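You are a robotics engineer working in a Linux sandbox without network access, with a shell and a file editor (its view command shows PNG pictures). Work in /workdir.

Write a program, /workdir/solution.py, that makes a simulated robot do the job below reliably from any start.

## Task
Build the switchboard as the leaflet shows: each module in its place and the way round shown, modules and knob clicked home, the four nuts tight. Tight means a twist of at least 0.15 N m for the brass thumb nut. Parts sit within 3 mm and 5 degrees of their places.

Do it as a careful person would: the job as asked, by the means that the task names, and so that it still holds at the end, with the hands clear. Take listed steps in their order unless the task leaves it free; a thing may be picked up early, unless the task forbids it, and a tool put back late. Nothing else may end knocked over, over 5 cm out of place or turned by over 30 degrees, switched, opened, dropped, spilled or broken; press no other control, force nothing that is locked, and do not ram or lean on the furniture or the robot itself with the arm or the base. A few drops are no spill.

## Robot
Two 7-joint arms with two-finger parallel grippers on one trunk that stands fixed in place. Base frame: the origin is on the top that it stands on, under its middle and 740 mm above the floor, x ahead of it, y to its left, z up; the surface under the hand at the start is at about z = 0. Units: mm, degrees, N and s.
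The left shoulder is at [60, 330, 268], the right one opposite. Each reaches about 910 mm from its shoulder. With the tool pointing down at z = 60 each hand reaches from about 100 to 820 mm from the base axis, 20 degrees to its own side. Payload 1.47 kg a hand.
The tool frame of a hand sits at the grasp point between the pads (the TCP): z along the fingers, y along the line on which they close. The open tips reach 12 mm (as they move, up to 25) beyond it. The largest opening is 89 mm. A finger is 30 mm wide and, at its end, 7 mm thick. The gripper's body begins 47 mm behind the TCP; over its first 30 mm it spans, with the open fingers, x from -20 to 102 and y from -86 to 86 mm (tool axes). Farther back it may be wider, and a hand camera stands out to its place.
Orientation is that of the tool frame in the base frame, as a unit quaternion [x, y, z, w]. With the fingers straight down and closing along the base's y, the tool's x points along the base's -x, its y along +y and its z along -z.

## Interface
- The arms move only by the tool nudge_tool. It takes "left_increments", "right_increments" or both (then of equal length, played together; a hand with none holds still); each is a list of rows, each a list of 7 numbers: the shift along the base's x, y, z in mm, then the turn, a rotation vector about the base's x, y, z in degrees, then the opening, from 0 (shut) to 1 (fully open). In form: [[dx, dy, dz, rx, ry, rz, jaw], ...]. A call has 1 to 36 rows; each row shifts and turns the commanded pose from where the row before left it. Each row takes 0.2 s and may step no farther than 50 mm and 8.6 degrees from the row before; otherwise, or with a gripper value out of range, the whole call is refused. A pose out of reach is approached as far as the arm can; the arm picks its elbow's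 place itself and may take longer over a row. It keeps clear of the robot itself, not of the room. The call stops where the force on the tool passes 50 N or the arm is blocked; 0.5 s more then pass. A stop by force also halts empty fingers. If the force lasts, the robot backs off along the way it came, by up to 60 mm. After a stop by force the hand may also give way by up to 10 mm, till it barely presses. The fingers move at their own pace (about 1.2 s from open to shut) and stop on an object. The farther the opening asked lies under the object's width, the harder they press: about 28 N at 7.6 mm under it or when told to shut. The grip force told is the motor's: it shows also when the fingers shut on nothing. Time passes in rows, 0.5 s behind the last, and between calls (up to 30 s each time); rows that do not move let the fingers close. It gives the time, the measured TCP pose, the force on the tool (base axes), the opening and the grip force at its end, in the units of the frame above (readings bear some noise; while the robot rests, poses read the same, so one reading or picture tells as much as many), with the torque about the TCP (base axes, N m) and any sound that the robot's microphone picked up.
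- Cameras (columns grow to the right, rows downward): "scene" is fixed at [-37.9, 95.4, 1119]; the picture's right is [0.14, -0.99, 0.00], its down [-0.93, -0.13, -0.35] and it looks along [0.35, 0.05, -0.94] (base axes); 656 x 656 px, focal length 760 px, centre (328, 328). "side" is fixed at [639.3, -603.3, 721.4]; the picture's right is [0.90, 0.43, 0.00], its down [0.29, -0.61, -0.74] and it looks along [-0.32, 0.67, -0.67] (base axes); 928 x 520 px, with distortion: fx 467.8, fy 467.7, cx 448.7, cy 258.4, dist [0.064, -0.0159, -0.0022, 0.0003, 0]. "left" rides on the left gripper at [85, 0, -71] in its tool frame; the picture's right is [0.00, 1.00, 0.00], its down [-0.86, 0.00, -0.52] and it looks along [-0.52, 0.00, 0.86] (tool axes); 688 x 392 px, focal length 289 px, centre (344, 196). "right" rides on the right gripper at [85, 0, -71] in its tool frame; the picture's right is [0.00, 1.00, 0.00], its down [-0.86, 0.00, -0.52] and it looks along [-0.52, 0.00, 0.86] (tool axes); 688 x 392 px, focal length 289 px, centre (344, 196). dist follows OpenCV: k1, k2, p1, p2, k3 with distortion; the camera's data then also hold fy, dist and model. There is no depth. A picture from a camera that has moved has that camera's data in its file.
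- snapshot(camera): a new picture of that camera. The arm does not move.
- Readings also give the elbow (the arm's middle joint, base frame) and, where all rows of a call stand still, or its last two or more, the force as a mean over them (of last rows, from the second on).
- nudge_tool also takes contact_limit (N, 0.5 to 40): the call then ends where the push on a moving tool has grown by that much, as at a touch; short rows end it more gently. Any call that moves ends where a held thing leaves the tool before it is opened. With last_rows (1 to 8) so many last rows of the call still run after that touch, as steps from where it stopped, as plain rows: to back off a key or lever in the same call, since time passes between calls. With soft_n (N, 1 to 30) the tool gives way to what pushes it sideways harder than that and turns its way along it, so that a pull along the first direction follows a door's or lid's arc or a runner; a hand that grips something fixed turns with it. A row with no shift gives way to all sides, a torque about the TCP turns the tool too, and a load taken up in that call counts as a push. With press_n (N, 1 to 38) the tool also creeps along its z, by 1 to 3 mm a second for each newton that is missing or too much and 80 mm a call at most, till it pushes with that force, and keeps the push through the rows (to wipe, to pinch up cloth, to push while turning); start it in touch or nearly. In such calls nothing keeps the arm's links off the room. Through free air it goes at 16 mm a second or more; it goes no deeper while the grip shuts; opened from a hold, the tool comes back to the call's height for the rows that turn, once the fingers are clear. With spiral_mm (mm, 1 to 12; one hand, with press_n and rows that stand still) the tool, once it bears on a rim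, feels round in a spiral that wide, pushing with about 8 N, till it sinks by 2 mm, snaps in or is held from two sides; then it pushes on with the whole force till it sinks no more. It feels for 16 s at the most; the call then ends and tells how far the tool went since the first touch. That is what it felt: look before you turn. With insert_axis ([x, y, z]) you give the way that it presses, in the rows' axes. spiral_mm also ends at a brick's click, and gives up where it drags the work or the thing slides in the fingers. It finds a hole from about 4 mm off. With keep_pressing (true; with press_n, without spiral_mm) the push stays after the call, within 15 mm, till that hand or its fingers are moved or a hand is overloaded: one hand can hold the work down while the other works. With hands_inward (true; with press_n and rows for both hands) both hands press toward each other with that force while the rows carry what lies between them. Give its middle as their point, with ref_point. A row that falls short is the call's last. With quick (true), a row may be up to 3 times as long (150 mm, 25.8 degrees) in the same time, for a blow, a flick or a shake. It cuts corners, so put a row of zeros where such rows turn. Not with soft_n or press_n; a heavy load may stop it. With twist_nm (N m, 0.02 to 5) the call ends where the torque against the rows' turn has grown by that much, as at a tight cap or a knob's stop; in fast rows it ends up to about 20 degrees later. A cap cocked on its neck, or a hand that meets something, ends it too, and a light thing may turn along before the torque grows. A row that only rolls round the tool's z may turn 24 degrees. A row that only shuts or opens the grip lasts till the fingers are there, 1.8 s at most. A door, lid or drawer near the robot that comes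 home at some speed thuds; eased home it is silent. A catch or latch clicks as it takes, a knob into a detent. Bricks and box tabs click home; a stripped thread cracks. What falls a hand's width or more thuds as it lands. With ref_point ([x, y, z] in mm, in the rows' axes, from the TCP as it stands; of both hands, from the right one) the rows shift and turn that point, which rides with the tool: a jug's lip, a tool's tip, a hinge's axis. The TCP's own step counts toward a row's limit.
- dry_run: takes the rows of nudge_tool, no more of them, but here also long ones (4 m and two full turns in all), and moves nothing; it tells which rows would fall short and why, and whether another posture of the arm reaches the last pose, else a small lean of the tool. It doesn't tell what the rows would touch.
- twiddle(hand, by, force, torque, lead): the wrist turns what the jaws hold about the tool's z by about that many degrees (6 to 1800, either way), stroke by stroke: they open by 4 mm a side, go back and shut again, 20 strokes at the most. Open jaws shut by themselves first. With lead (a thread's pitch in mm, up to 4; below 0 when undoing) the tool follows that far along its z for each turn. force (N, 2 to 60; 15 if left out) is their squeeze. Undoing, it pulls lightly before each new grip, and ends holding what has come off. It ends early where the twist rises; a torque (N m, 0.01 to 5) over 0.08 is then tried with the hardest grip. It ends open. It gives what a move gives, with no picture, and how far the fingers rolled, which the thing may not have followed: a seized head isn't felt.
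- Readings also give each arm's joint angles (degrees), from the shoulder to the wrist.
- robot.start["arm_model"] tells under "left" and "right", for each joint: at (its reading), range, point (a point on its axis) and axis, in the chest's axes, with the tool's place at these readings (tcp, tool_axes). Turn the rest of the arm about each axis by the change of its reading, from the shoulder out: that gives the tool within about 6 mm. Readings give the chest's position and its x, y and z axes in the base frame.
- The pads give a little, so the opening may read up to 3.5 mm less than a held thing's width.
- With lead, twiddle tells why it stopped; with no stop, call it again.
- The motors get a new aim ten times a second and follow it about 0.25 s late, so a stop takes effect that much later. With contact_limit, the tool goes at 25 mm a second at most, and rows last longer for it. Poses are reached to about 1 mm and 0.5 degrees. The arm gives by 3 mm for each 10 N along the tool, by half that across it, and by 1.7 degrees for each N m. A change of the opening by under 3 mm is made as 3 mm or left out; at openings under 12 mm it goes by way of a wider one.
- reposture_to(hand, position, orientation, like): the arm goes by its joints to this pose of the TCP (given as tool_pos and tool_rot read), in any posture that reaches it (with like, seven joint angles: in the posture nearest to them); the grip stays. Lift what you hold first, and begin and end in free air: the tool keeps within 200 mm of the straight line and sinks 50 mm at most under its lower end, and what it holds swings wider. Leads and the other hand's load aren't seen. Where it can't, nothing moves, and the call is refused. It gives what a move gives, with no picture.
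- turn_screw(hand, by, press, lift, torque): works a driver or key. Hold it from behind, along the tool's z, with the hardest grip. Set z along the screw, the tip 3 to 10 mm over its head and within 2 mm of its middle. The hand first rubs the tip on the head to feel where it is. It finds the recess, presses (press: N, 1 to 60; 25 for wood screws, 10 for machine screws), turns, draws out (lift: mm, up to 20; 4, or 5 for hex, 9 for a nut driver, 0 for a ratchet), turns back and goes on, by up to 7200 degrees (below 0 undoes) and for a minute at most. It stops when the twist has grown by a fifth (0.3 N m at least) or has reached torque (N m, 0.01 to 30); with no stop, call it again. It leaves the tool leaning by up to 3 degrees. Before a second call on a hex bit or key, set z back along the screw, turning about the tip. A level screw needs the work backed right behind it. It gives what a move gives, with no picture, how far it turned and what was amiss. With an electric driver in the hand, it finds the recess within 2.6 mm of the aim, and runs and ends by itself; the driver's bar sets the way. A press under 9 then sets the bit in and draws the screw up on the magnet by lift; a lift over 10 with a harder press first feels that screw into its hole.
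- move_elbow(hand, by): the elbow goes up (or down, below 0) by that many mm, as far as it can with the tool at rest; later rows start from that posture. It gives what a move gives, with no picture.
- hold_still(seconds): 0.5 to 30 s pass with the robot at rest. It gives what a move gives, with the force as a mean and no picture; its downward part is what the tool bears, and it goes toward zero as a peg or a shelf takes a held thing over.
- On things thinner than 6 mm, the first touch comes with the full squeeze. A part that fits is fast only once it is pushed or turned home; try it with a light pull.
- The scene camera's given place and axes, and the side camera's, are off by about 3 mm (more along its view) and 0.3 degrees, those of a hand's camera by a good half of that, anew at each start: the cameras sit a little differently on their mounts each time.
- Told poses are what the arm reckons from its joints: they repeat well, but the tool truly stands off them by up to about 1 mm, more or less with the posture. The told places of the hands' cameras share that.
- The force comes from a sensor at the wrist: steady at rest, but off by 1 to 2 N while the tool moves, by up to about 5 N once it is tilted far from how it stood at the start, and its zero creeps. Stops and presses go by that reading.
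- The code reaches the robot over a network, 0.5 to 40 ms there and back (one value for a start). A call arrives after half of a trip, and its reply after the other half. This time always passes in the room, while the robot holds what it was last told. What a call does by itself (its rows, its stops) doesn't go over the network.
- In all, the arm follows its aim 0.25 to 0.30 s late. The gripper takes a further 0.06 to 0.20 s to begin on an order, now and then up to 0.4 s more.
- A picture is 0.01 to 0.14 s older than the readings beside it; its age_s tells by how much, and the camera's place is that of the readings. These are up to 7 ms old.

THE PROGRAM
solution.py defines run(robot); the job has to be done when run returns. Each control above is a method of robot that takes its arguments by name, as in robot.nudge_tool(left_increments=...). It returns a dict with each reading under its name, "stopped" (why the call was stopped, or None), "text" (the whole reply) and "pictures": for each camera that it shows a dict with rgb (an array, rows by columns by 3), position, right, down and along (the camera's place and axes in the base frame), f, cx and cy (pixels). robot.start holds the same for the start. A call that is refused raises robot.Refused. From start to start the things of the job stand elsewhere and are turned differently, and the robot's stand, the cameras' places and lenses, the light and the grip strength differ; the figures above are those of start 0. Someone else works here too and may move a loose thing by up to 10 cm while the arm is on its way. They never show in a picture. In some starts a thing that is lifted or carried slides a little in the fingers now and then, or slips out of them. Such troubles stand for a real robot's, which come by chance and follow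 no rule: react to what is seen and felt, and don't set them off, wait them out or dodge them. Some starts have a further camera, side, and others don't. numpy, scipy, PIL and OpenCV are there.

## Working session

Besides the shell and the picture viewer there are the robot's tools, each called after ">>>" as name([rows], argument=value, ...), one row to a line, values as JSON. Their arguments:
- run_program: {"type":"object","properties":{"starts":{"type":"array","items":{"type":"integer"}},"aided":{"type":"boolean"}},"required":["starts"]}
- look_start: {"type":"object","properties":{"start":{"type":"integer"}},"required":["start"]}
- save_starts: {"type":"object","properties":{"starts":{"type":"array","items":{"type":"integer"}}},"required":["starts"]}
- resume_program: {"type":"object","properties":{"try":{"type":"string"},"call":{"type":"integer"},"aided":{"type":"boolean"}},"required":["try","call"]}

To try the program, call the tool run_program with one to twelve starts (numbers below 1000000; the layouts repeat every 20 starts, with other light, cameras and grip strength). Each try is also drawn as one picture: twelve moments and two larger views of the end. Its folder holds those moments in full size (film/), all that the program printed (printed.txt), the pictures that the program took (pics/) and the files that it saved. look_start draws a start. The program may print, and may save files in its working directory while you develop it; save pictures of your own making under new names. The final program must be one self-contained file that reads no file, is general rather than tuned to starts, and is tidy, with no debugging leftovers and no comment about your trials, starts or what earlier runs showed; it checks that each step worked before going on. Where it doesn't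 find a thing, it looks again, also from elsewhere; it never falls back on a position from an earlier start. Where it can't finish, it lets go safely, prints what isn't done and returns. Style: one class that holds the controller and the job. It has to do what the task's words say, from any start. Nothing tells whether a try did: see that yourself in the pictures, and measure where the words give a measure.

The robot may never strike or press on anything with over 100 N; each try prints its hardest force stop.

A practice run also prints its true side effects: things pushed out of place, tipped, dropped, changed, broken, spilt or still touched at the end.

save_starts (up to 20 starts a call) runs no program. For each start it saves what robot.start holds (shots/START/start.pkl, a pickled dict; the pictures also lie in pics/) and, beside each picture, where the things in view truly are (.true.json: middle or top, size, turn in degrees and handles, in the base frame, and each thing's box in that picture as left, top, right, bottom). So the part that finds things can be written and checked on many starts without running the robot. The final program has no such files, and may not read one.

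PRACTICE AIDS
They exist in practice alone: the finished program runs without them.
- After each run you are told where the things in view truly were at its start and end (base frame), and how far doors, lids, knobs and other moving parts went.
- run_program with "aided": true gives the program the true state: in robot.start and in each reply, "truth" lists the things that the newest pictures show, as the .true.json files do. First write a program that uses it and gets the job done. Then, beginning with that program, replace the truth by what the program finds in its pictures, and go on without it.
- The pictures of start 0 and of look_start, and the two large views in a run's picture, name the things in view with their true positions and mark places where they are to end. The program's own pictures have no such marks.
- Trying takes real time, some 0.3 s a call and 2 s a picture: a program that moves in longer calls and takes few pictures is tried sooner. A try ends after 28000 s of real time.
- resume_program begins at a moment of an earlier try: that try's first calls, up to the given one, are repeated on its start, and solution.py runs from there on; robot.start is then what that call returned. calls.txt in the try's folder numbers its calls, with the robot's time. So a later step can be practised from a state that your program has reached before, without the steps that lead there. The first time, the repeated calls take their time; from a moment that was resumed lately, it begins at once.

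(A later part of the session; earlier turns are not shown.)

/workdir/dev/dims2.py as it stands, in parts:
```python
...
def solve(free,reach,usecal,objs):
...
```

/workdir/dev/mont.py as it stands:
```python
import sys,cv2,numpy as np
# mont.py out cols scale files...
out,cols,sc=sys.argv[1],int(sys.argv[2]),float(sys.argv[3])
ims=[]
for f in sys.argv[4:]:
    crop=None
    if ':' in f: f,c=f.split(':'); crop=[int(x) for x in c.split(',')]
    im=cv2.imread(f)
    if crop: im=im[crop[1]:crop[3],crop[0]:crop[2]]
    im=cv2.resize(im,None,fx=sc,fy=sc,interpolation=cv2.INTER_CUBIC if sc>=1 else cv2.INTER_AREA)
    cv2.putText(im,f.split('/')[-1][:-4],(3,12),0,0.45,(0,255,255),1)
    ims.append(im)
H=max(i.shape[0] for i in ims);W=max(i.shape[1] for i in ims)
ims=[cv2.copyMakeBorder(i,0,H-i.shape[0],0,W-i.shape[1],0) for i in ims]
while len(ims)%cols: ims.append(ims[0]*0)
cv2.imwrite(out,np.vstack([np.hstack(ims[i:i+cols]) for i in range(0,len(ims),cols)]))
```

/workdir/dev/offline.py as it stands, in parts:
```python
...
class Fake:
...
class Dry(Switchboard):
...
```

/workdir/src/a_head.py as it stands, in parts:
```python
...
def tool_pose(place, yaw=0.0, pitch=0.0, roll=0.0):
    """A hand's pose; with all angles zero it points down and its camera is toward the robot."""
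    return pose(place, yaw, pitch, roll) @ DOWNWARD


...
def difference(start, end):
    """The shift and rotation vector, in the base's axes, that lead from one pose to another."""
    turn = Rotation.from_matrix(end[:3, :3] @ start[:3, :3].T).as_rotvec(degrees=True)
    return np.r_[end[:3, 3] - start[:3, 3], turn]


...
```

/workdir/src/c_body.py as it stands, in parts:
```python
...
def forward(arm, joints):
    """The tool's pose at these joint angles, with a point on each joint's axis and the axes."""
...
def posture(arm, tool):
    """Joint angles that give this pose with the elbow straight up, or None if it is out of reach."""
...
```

```bash
cd /workdir; grep -A1 "^go left \[2[0-5]\|^go left \[19\|^REF" runs/005*/printed.txt | cut -c1-200 | head -24; cd dev; cat > dbg6.py <<'E'
from offline import *
def post(arm,tool,j3,q0):
    joints=q0.copy()
    for _ in range(60):
        now, points, axes = forward(arm, joints)
        error = np.r_[difference(now, tool) * np.repeat([1 / 300, np.pi / 180], 3), np.radians(j3-joints[2])]
        if np.abs(error).max() < 1e-3: return joints
        rates = np.vstack([np.cross(axes, now[:3, 3] - points).T / 300, axes.T, np.eye(7)[2]])
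        step = np.degrees(np.linalg.solve(rates.T @ rates + 1e-4 * np.eye(7), rates.T @ error))
        joints += step * min(1, 10 / np.abs(step).max())
d=Dry(Fake(0)); a=d.arms['left']
for z in (35,61,125):
  for r in (160,200,230,270):
    T=tool_pose((60+r,330,z),180); q=posture(a,T); out=[]
    for j3 in (0,15,30,45,60):
        q=post(a,T,j3,q)
        if q is None: break
        out.append(str(q.round().astype(int).tolist()).replace(' ',''))
    print(z,r,*out)
E
python3 dbg6.py
```

```text
go left [250. 330. 130.] [  0. -60.   0. 176.   0.  63.   0.] real 2.3 sim 4.1 None
 left t 26.1 p [250.0, 330.1, 130.1] q [1.0, -0.001, 0.0, -0.001] F [0.1, 0.3, -0.6] T [-0.04, 0.02, 0.0] w 88.8 0.2 j [-0.1, -59.9, 0.3, 176.4, 0.1, 63.4, -0.1] {}
--
go left [250. 330. 130.] [  0. -60.  -0. 176.   0.  63. -90.] real 1.6 sim 2.5 None
 left t 28.6 p [250.0, 329.8, 129.9] q [0.707, -0.707, 0.001, 0.0] F [0.0, -0.3, -0.2] T [0.05, 0.0, 0.0] w 88.8 0.1 j [1.9, -60.0, -2.2, 176.5, -2.1, 63.4, -88.3] {}
--
go left [250. 330. 130.] [   0.  -60.   -0.  176.    0.   63. -180.] real 1.4 sim 2.4 None
 left t 31.0 p [249.7, 330.0, 130.6] q [0.001, 1.0, -0.002, -0.001] F [-0.1, -0.1, -0.2] T [0.02, 0.0, 0.0] w 88.8 0.0 j [9.7, -60.6, -11.8, 176.1, -11.2, 64.5, -171.4] {}
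--
go left [220. 330. 130.] [  0. -74.   0. 180.   0.  73.   0.] real 2.4 sim 4.1 None
 left t 35.1 p [220.1, 330.2, 130.0] q [1.0, -0.001, 0.001, -0.002] F [-0.2, -0.2, -0.2] T [0.03, -0.03, -0.01] w 88.8 0.1 j [0.0, -73.7, 0.3, 180.4, 0.1, 73.3, 0.0] {}
--
go left [220. 330. 130.] [  0. -74.  -0. 180.   0.  73. -90.] real 1.6 sim 2.5 None
 left t 37.6 p [220.3, 330.0, 129.9] q [0.708, -0.706, 0.001, 0.0] F [-0.2, 0.2, -0.1] T [-0.03, -0.01, 0.0] w 88.8 0.0 j [1.1, -73.6, -1.5, 180.3, -1.4, 73.2, -88.8] {}
--
REF left [220. 330. 130.] [   0.  -74.   -0.  180.    0.   73. -180.] it found no way there; nothing moved
go left [190. 330. 130.] [  0. -90.   0. 183.   0.  86.   0.] real 1.8 sim 3.1 None
 left t 40.7 p [190.1, 330.2, 129.7] q [1.0, -0.001, 0.0, 0.002] F [-0.3, -0.1, -0.2] T [0.02, -0.04, 0.01] w 88.8 0.2 j [32.0, -99.3, -34.9, 181.0, -34.6, 98.3, 32.5] {}
--
REF left [190. 330. 130.] [  0. -90.  -0. 183.   0.  86. -90.] it found no way there; nothing moved
REF left [190. 330. 130.] [   0.  -90.   -0.  183.    0.   86. -180.] it found no way there; nothing moved
go left [400. 400. 250.] [ -12.  -25.   -0.  137.    0.   68. -102.] real 2.1 sim 3.5 None
35 160 [0,-52,0,191,0,41,0] [-4,-52,15,191,18,42,-8] [-9,-53,30,190,35,45,-16] [-16,-56,45,189,50,50,-24] [-25,-63,60,187,63,60,-32]
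35 200 [0,-31,0,183,0,29,0] [-8,-32,15,183,16,29,-9] [-17,-33,30,182,31,32,-18] [-27,-37,45,180,45,36,-27] [-37,-44,60,179,59,45,-36]
35 230 [0,-22,0,177,0,25,0] [-10,-22,15,177,13,26,-8] [-21,-24,30,176,26,27,-17] [-32,-27,45,175,39,31,-25] [-44,-33,60,173,52,37,-34]
35 270 [0,-13,0,169,0,23,0] [-13,-13,15,169,8,24,-6] [-25,-14,30,169,17,24,-12] [-38,-16,45,168,27,26,-18] [-50,-21,60,167,39,29,-27]
61 160 [0,-64,0,189,0,54,0] [-6,-64,15,189,16,55,-8] [-12,-66,30,188,32,59,-17] [-20,-70,45,187,47,65,-26] [-30,-80,60,185,61,78,-35]
61 200 [0,-41,0,182,0,40,0] [-9,-42,15,181,15,40,-9] [-18,-44,30,181,30,43,-19] [-29,-49,45,179,45,49,-28] [-40,-60,60,177,59,61,-38]
61 230 [0,-30,0,176,0,34,0] [-11,-31,15,176,13,35,-9] [-22,-33,30,175,27,37,-18] [-33,-37,45,174,40,42,-27] [-45,-47,60,172,54,51,-37]
61 270 [0,-20,0,169,0,31,0] [-12,-20,15,168,10,31,-7] [-25,-22,30,168,20,33,-14] [-38,-25,45,167,31,35,-22] [-50,-32,60,166,45,41,-32]
125 160 [0,-73,0,181,0,72,0] [-12,-75,15,181,15,74,-12] [-25,-79,30,180,30,80,-24] [-41,-91,45,177,45,93,-39]
125 200 [0,-55,0,176,0,60,0] [-12,-56,15,175,14,61,-11] [-25,-61,30,174,29,66,-22] [-41,-70,45,172,43,76,-35]
125 230 [0,-44,0,171,0,53,0] [-13,-45,15,171,13,54,-10] [-26,-49,30,170,26,58,-20] [-41,-58,45,168,41,66,-32] [-62,-82,60,165,59,89,-49]
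125 270 [0,-32,0,164,0,48,0] [-14,-33,15,164,11,49,-8] [-28,-36,30,164,22,51,-17] [-42,-43,45,162,35,57,-28] [-60,-60,60,160,52,71,-42]
```

```bash
cd /workdir; ls shots/*/pics/000_side.png | tr '\n' ' ' | sed 's/shots.//g; s/.pics.000_side.png//g'; python3 dev/mont.py pics/a.png 2 0.8 shots/19/pics/000_side.png shots/1/pics/000_side.png runs/018_start3/film/05_102s.png runs/018_start3/film/09_192s.png
```

```text
0 1 10 11 12 13 14 15 16 17 18 19 2 3 4 5 6 7 8 9 
```

View /workdir/pics/a.png

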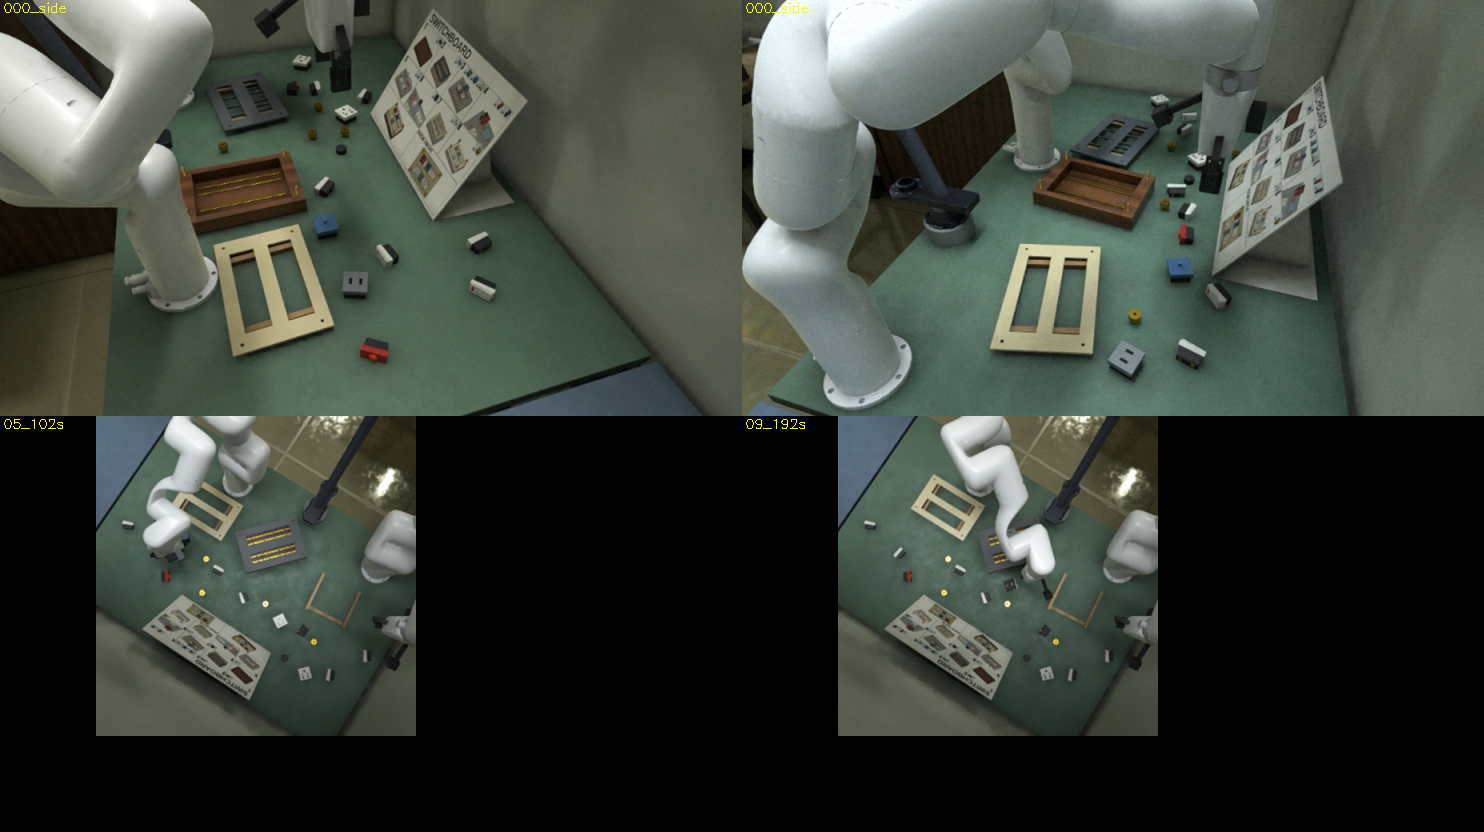

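```bash
cd /workdir; wc -l src/*.py
```

```text
  148 src/a_head.py
  163 src/b1_shapes.py
  153 src/b2_edges.py
  196 src/b3_colours.py
  195 src/c_body.py
  186 src/e1_moves.py
  208 src/e2_looks.py
  301 src/e3_job.py
 1550 total
```

```bash
cd /workdir; cat src/a_head.py src/b1_shapes.py
```

```text
"""Builds the modular switchboard that the leaflet shows, with two arms and their hand cameras.

Lengths are mm, angles degrees, poses 4 x 4 matrices in the base frame. A part's own frame has its
origin under its middle, z out of its face and y toward the top of the leaflet's view from above.
"""
from contextlib import suppress
from functools import lru_cache
from heapq import heappop, heappush
from itertools import count, product
from types import SimpleNamespace as Record

import cv2
import numpy as np
from scipy.spatial import ConvexHull
from scipy.spatial.transform import Rotation

HANDS = ("left", "right")
UP = np.array([0.0, 0.0, 1.0])
FULL_OPENING = 89.0
DOWNWARD = np.diag([-1.0, 1.0, -1.0, 1.0])
CAMERA_PLACE = np.array([85.0, 0.0, -71.0])
CAMERA_LEAN = 31.07
HOVER = 80.0
LINK_RADIUS = 62.0
# The shifts and turns that are open to a thing which lies flat, and to one which lies anyhow.
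FLAT, ANYHOW = np.array([1, 1, 0, 0, 0, 1]), np.ones(6)

BOX_TOP, GRID_TOP, COVER_TOP, STUD_TOP, STRIP_TOP = 40.0, 46.0, 51.0, 66.0, 14.0
BODY_HEIGHT, CAP_TOP, KNOB_TOP, NUT_TOP = 18.0, 28.0, 16.0, 22.0
PLATE = (250.0, 170.0)
STUDS = ((-110, 68), (110, -68), (110, 68), (-110, -68))
WIDE = ("charger", "fan", "socket")
NARROW = ("lamp", "breaker", "rocker")
ROUND = ("knob", "nut")
PLATES = ("grid", "cover")
# The leaflet's steps 3 to 5: each module with the middle of its slot on the grid.
SLOTS = (("charger", 0, -37), ("fan", 0, 37), ("socket", -45, -37), ("socket", 45, -37),
         ("lamp", -56.25, 37), ("breaker", -78.75, 37),
         ("rocker", -33.75, 37), ("rocker", 33.75, 37), ("rocker", 56.25, 37),
         ("rocker", 78.75, 37), ("rocker", -78.75, -37), ("rocker", 78.75, -37))
# The leaflet's steps 2 to 8: each part with its place on the box.
STEPS = (("grid", 0, 0, BOX_TOP), *((*slot, GRID_TOP - BODY_HEIGHT) for slot in SLOTS),
         ("knob", 0, 37, GRID_TOP - BODY_HEIGHT + CAP_TOP), ("cover", 0, 0, GRID_TOP),
         *(("nut", *stud, COVER_TOP) for stud in STUDS))
STOCK = {"charger": 1, "fan": 1, "socket": 2, "lamp": 1, "breaker": 1, "rocker": 6, "knob": 1, "nut": 4}

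# How each material differs from the green mat around it, as the mean and the spread of three
# logarithms: red against blue, green against both, and brightness.
COLOURS = {"black": ((0.06, -0.12, -0.9), (0.08, 0.07, 0.5)), "white": ((0.11, -0.15, 0.6), (0.045, 0.04, 0.4)),
           "grey": ((0.0, -0.15, 0.1), (0.04, 0.04, 0.35)), "blue": ((-0.52, -0.13, 0.05), (0.13, 0.05, 0.45)),
           "red": ((1.0, -0.44, -0.4), (0.38, 0.15, 0.5)), "orange": ((1.3, -0.05, -0.3), (0.35, 0.1, 0.5)),
           "brass": ((1.2, 0.15, 0.0), (0.35, 0.15, 0.7)), "wood": ((0.6, -0.16, -0.35), (0.18, 0.07, 0.55)),
           "beige": ((0.34, -0.1, 0.7), (0.07, 0.04, 0.3))}
MATERIALS = tuple(COLOURS)


# ---------------------------------------------------------------- poses

def pose(place=(0, 0, 0), yaw=0.0, pitch=0.0, roll=0.0):
    (sy, sp, sr), (cy, cp, cr) = (f(np.radians([yaw, pitch, roll])) for f in (np.sin, np.cos))
    return np.array([[cy * cp, cy * sp * sr - sy * cr, cy * sp * cr + sy * sr, place[0]],
                     [sy * cp, sy * sp * sr + cy * cr, sy * sp * cr - cy * sr, place[1]],
                     [-sp, cp * sr, cp * cr, place[2]], [0, 0, 0, 1]])


def tool_pose(place, yaw=0.0, pitch=0.0, roll=0.0):
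    """A hand's pose; with all angles zero it points down and its camera is toward the robot."""
    return pose(place, yaw, pitch, roll) @ DOWNWARD


def camera_at(place, yaw, lean=0.0):
    """A hand's pose in which its camera is at a place and looks down, or by lean more toward the fingers."""
    tool = tool_pose((0, 0, 0), yaw, CAMERA_LEAN - lean)
    return shifted(tool, place - apply(tool, CAMERA_PLACE))


def tool_numbers(tool):
    """The place, yaw, pitch and roll that give this pose in tool_pose."""
    m = tool @ DOWNWARD
    angles = np.arctan2(m[1, 0], m[0, 0]), -np.arcsin(np.clip(m[2, 0], -1, 1)), np.arctan2(m[2, 1], m[2, 2])
    return np.r_[tool[:3, 3], np.degrees(angles)]


def inverse(frame):
    result = np.eye(4)
    result[:3, :3] = frame[:3, :3].T
    result[:3, 3] = -frame[:3, :3].T @ frame[:3, 3]
    return result


def apply(frame, points):
    return np.asarray(points, float) @ frame[:3, :3].T + frame[:3, 3]


def shifted(frame, by):
    result = frame.copy()
    result[:3, 3] += by
    return result


def turned(frame, angle, about):
    """The pose turned about the upright through a point."""
    return pose(about, angle) @ shifted(frame, -np.asarray(about))


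def small_move(step):
    """The pose made of a shift and a rotation vector."""
    result = pose(step[:3])
    result[:3, :3] = Rotation.from_rotvec(step[3:], degrees=True).as_matrix()
    return result


def stepped(frames, steps, middle):
    """Each of the poses after each of the steps: a shift, and a rotation vector about the thing's middle."""
    result = np.repeat(frames[:, None], len(steps), 1)
    result[..., :3, :3] = Rotation.from_rotvec(steps[:, 3:], degrees=True).as_matrix() @ result[..., :3, :3]
    result[..., :3, 3] += steps[:, :3] + (frames[:, None, :3, :3] - result[..., :3, :3]) @ middle
    return result


def difference(start, end):
    """The shift and rotation vector, in the base's axes, that lead from one pose to another."""
    turn = Rotation.from_matrix(end[:3, :3] @ start[:3, :3].T).as_rotvec(degrees=True)
    return np.r_[end[:3, 3] - start[:3, 3], turn]


def lattice(reach, spacing):
    """Level offsets in a square pattern, out to this distance."""
    steps = np.arange(-reach, reach + 1, spacing)
    offsets = np.array(list(product(steps, steps, [0.0])))
    return offsets[norm(offsets) < 1.2 * reach]


def heading(vector):
    return np.degrees(np.arctan2(vector[1], vector[0]))


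def wrap(angle):
    return (angle + 180) % 360 - 180


def norm(vectors):
    return np.linalg.norm(vectors, axis=-1)


def unit(vectors):
    return vectors / (norm(vectors)[..., None] + 1e-12)



# ---------------------------------------------------------------- shapes

def oblong(width, height, x=0.0, y=0.0):
    return np.array([[-1, -1], [1, -1], [1, 1], [-1, 1]]) * [width / 2, height / 2] + [x, y]


def disc(diameter, x=0.0, y=0.0):
    angles = np.linspace(0, 2 * np.pi, 16, endpoint=False)
    return np.c_[np.cos(angles), np.sin(angles)] * diameter * 0.507 + [x, y]


def ring(outline, height):
    return np.c_[outline, np.full(len(outline), height)]


def edge_rows(start, end, faces, spacing, smooth=False):
    """Points along an edge, each with the edge's way and the normals of the two faces that meet there."""
    count = max(1, round(norm(end - start) / spacing))
    return [np.r_[start + (end - start) * (i + 0.5) / count, unit(end - start), faces[0], faces[1], smooth]
            for i in range(count)]


def face_rows(polygon, normal, material, spacing):
    """Points all over a face, each with the face's normal, its share of the area and its material."""
    axes = np.array([unit(polygon[1] - polygon[0]), unit(np.cross(normal, polygon[1] - polygon[0]))])
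    flat = (polygon - polygon[0]) @ axes.T
    low, size = flat.min(0), np.ptp(flat, axis=0)
    counts = np.ceil(size / spacing).astype(int)
    cells = low + (np.argwhere(np.ones(counts)) + 0.5) * size / counts
    return [np.r_[polygon[0] + cell @ axes, normal, np.prod(size / counts), MATERIALS.index(material)]
            for cell in cells[within(flat, cells)]]


def within(outline, points):
    sides, offsets = np.roll(outline, -1, 0) - outline, points[:, None] - outline
    return (sides[:, 0] * offsets[..., 1] >= sides[:, 1] * offsets[..., 0]).all(1)


def prism(outline, bottom, top, material, top_outline=None, spacing=2.0):
    """A convex solid between two level outlines."""
    low, high = ring(outline, bottom), ring(outline if top_outline is None else top_outline, top)
    sides = unit(np.cross(low - np.roll(low, 1, 0), high - low))
    edges, faces = [], face_rows(high, UP, material, spacing) + face_rows(low[::-1], -UP, material, spacing)
    for i, side in enumerate(sides):
        edges += edge_rows(high[i - 1], high[i], (UP, side), spacing) + edge_rows(low[i - 1], low[i], (-UP, side), spacing)
        edges += edge_rows(low[i - 1], high[i - 1], (sides[i - 1], side), spacing, smooth=len(sides) > 4)
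        faces += face_rows(np.array([low[i - 1], low[i], high[i], high[i - 1]]), side, material, spacing)
    planes = np.c_[np.vstack([sides, UP, -UP]), -np.r_[(sides * low).sum(1), top, -bottom]]
    return Record(edges=np.array(edges), faces=np.array(faces), solids=[planes], corners=np.vstack([low, high]))


def marked(shape, outlines, height, material=None, spacing=2.0):
    """The shape with patches of another material on a level face; without a material they are openings."""
    edges, faces = list(shape.edges), shape.faces.copy()
    normal = UP if height == shape.corners[:, 2].max() else -UP
    for outline in outlines:
        border = ring(outline, height)
        edges += [row for i in range(len(border)) for row in edge_rows(border[i - 1], border[i], (normal, normal), spacing)]
        inside = within(outline, faces[:, :2]) & (np.abs(faces[:, 2] - height) < 0.01)
        if material:
            faces[inside, 7] = MATERIALS.index(material)
        else:
            faces = faces[~inside]
    return Record(edges=np.array(edges), faces=faces, solids=shape.solids, corners=shape.corners)


def moved(shape, frame):
    def carry(rows, vectors):
        turned = [rows[:, 3 * i:3 * i + 3] @ frame[:3, :3].T for i in range(1, vectors + 1)]
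        return np.hstack([apply(frame, rows[:, :3]), *turned, rows[:, 3 * vectors + 3:]])
    return Record(edges=carry(shape.edges, 3), faces=carry(shape.faces, 1), corners=apply(frame, shape.corners),
                  solids=[planes @ inverse(frame) for planes in shape.solids])


def joined(*shapes):
    solids = [planes for shape in shapes for planes in shape.solids]
    faces = np.vstack([shape.faces for shape in shapes])
    outside = faces[:, :3] + 0.1 * faces[:, 3:6]
    faces = faces[np.all([(outside @ planes[:, :3].T + planes[:, 3]).max(1) > 0 for planes in solids], axis=0)]
    return Record(edges=np.vstack([shape.edges for shape in shapes]), solids=solids,
                  faces=np.random.default_rng(0).permutation(faces), corners=np.vstack([s.corners for s in shapes]))


def module_shape(kind):
    body, cap = (41.1, 44.4) if kind in WIDE else (18.7, 22)
    colour = {"charger": "grey", "fan": "blue", "lamp": "red", "breaker": "black"}.get(kind, "white")
    face = prism(oblong(cap, 44.6), BODY_HEIGHT, CAP_TOP, colour)
    back = prism(oblong(body - 4.6, 33.8), 0, 3, "black", oblong(body, 38.4))
    parts = [marked(back, [oblong(8, 7, 0, y) for y in (-11, 11)], 0, "brass"),
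             prism(oblong(body, 38.4), 3, BODY_HEIGHT, "black")]
    if kind == "charger":
        face = marked(face, [oblong(13.2, 5.35, 0, y) for y in (-9.2, 9.2)], CAP_TOP, "black")
    elif kind == "socket":
        pins = (8, 0, 9.5), (5.25, -10.2, -2.6), (5.25, 10.2, -2.6), (6.6, -9.45, -13.6), (6.6, 9.45, -13.6)
        face = marked(face, [disc(*pin) for pin in pins], CAP_TOP, "black")
    elif kind == "fan":
        parts.append(prism(disc(5.8), CAP_TOP, 37, "grey"))
    elif kind == "lamp":
        parts.append(prism(disc(14), CAP_TOP, 32, "red", disc(8)))
    elif kind == "breaker":
        parts.append(prism(oblong(11.3, 7.7, 0, -9), CAP_TOP, 35, "orange"))
    else:
        paddle = marked(prism(oblong(18.2, 40.3), -4, 0, "white"), [oblong(10, 4, 0, 14.5)], 0, "red")
        parts.append(moved(paddle, pose((0, 0, 30.5), roll=-4)))
    return joined(face, *parts)


def openings_of(kind):
    if kind == "grid":
        return [oblong(41.85 if module in WIDE else 19.35, 39.3, x, y) for module, x, y in SLOTS]
    return [oblong(181, 46.3, 0, y) for y in (-37, 37)] if kind == "cover" else []


@lru_cache(None)
def shape_of(kind):
    """The shape of a kind of thing; a number stands for the box with that many of the steps done."""
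    if isinstance(kind, int):
        box = marked(prism(oblong(*PLATE), 0, BOX_TOP, "wood", spacing=5), [oblong(194.4, 138.6)], BOX_TOP, "wood", 5)
        studs = [prism(disc(4.6, *stud), BOX_TOP, STUD_TOP - 1.5, "brass") for stud in STUDS]
        return joined(box, *studs, *(moved(shape_of(part), pose(place)) for part, *place in STEPS[:kind]))
    if kind == "knob":
        return joined(prism(disc(26), 0, 14.2, "black"), prism(disc(26), 14.2, 16, "black", disc(22.5)))
    if kind == "nut":
        head = marked(prism(disc(22), 10.5, NUT_TOP, "brass"), [disc(4.9)], NUT_TOP, "black")
        return joined(prism(disc(14.8), 0, 10.5, "brass"), head)
    if kind in PLATES:
        thickness, material = (GRID_TOP - BOX_TOP, "grey") if kind == "grid" else (COVER_TOP - GRID_TOP, "beige")
        holes = openings_of(kind) + [disc(5.6, *stud) for stud in STUDS]
        plate = marked(prism(oblong(*PLATE), 0, thickness, material, spacing=5), holes, thickness, spacing=5)
        bars = ((250, 27.7, 0, 0), (250, 24.9, 0, 72.6), (250, 24.9, 0, -72.6), (34.5, 170, 107.8, 0), (34.5, 170, -107.8, 0))
        if kind == "cover":
            plate.solids = [prism(oblong(*bar), 0, thickness, material, spacing=50).solids[0] for bar in bars]
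        return joined(plate)
    if kind == "leaflet":
        return joined(prism(oblong(160, 420, 80), 0, 267, "white", oblong(6, 420, 157), spacing=15))
    return module_shape(kind)


@lru_cache(None)
def rests_of(kind):
    """The poses in which a part can lie on the table, its middle over the origin; upright comes first."""
    if kind not in STOCK:
        return [pose()]
    points = shape_of(kind).corners
    middle, planes, rests = middle_of(kind), ConvexHull(points).equations, []
    downs = [-UP, (-1, 0, 0), UP] + ([] if kind in ROUND else [(1, 0, 0), (0, 1, 0), (0, -1, 0)])
    for down in downs:
        plane = planes[np.argmax((planes[:, :3] @ down) / -(planes[:, :3] @ middle + planes[:, 3]))]
        rest = pose()
        rest[:3, :3] = Rotation.align_vectors([-UP], [plane[:3]])[0].as_matrix()
        rests.append(shifted(rest, [*-apply(rest, middle)[:2], -plane[3]]))
    return rests


def middle_of(kind):
    return UP * (16 if kind in WIDE + NARROW else {"knob": KNOB_TOP / 2, "nut": 13}.get(kind, 0))


def like_turns(kind):
    """The turns about its own z that leave a thing as it was."""
    return range(0, 360, 30) if kind in ROUND else (0, 180) if kind in (0, "cover", "charger", "fan", "lamp") else (0,)
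```

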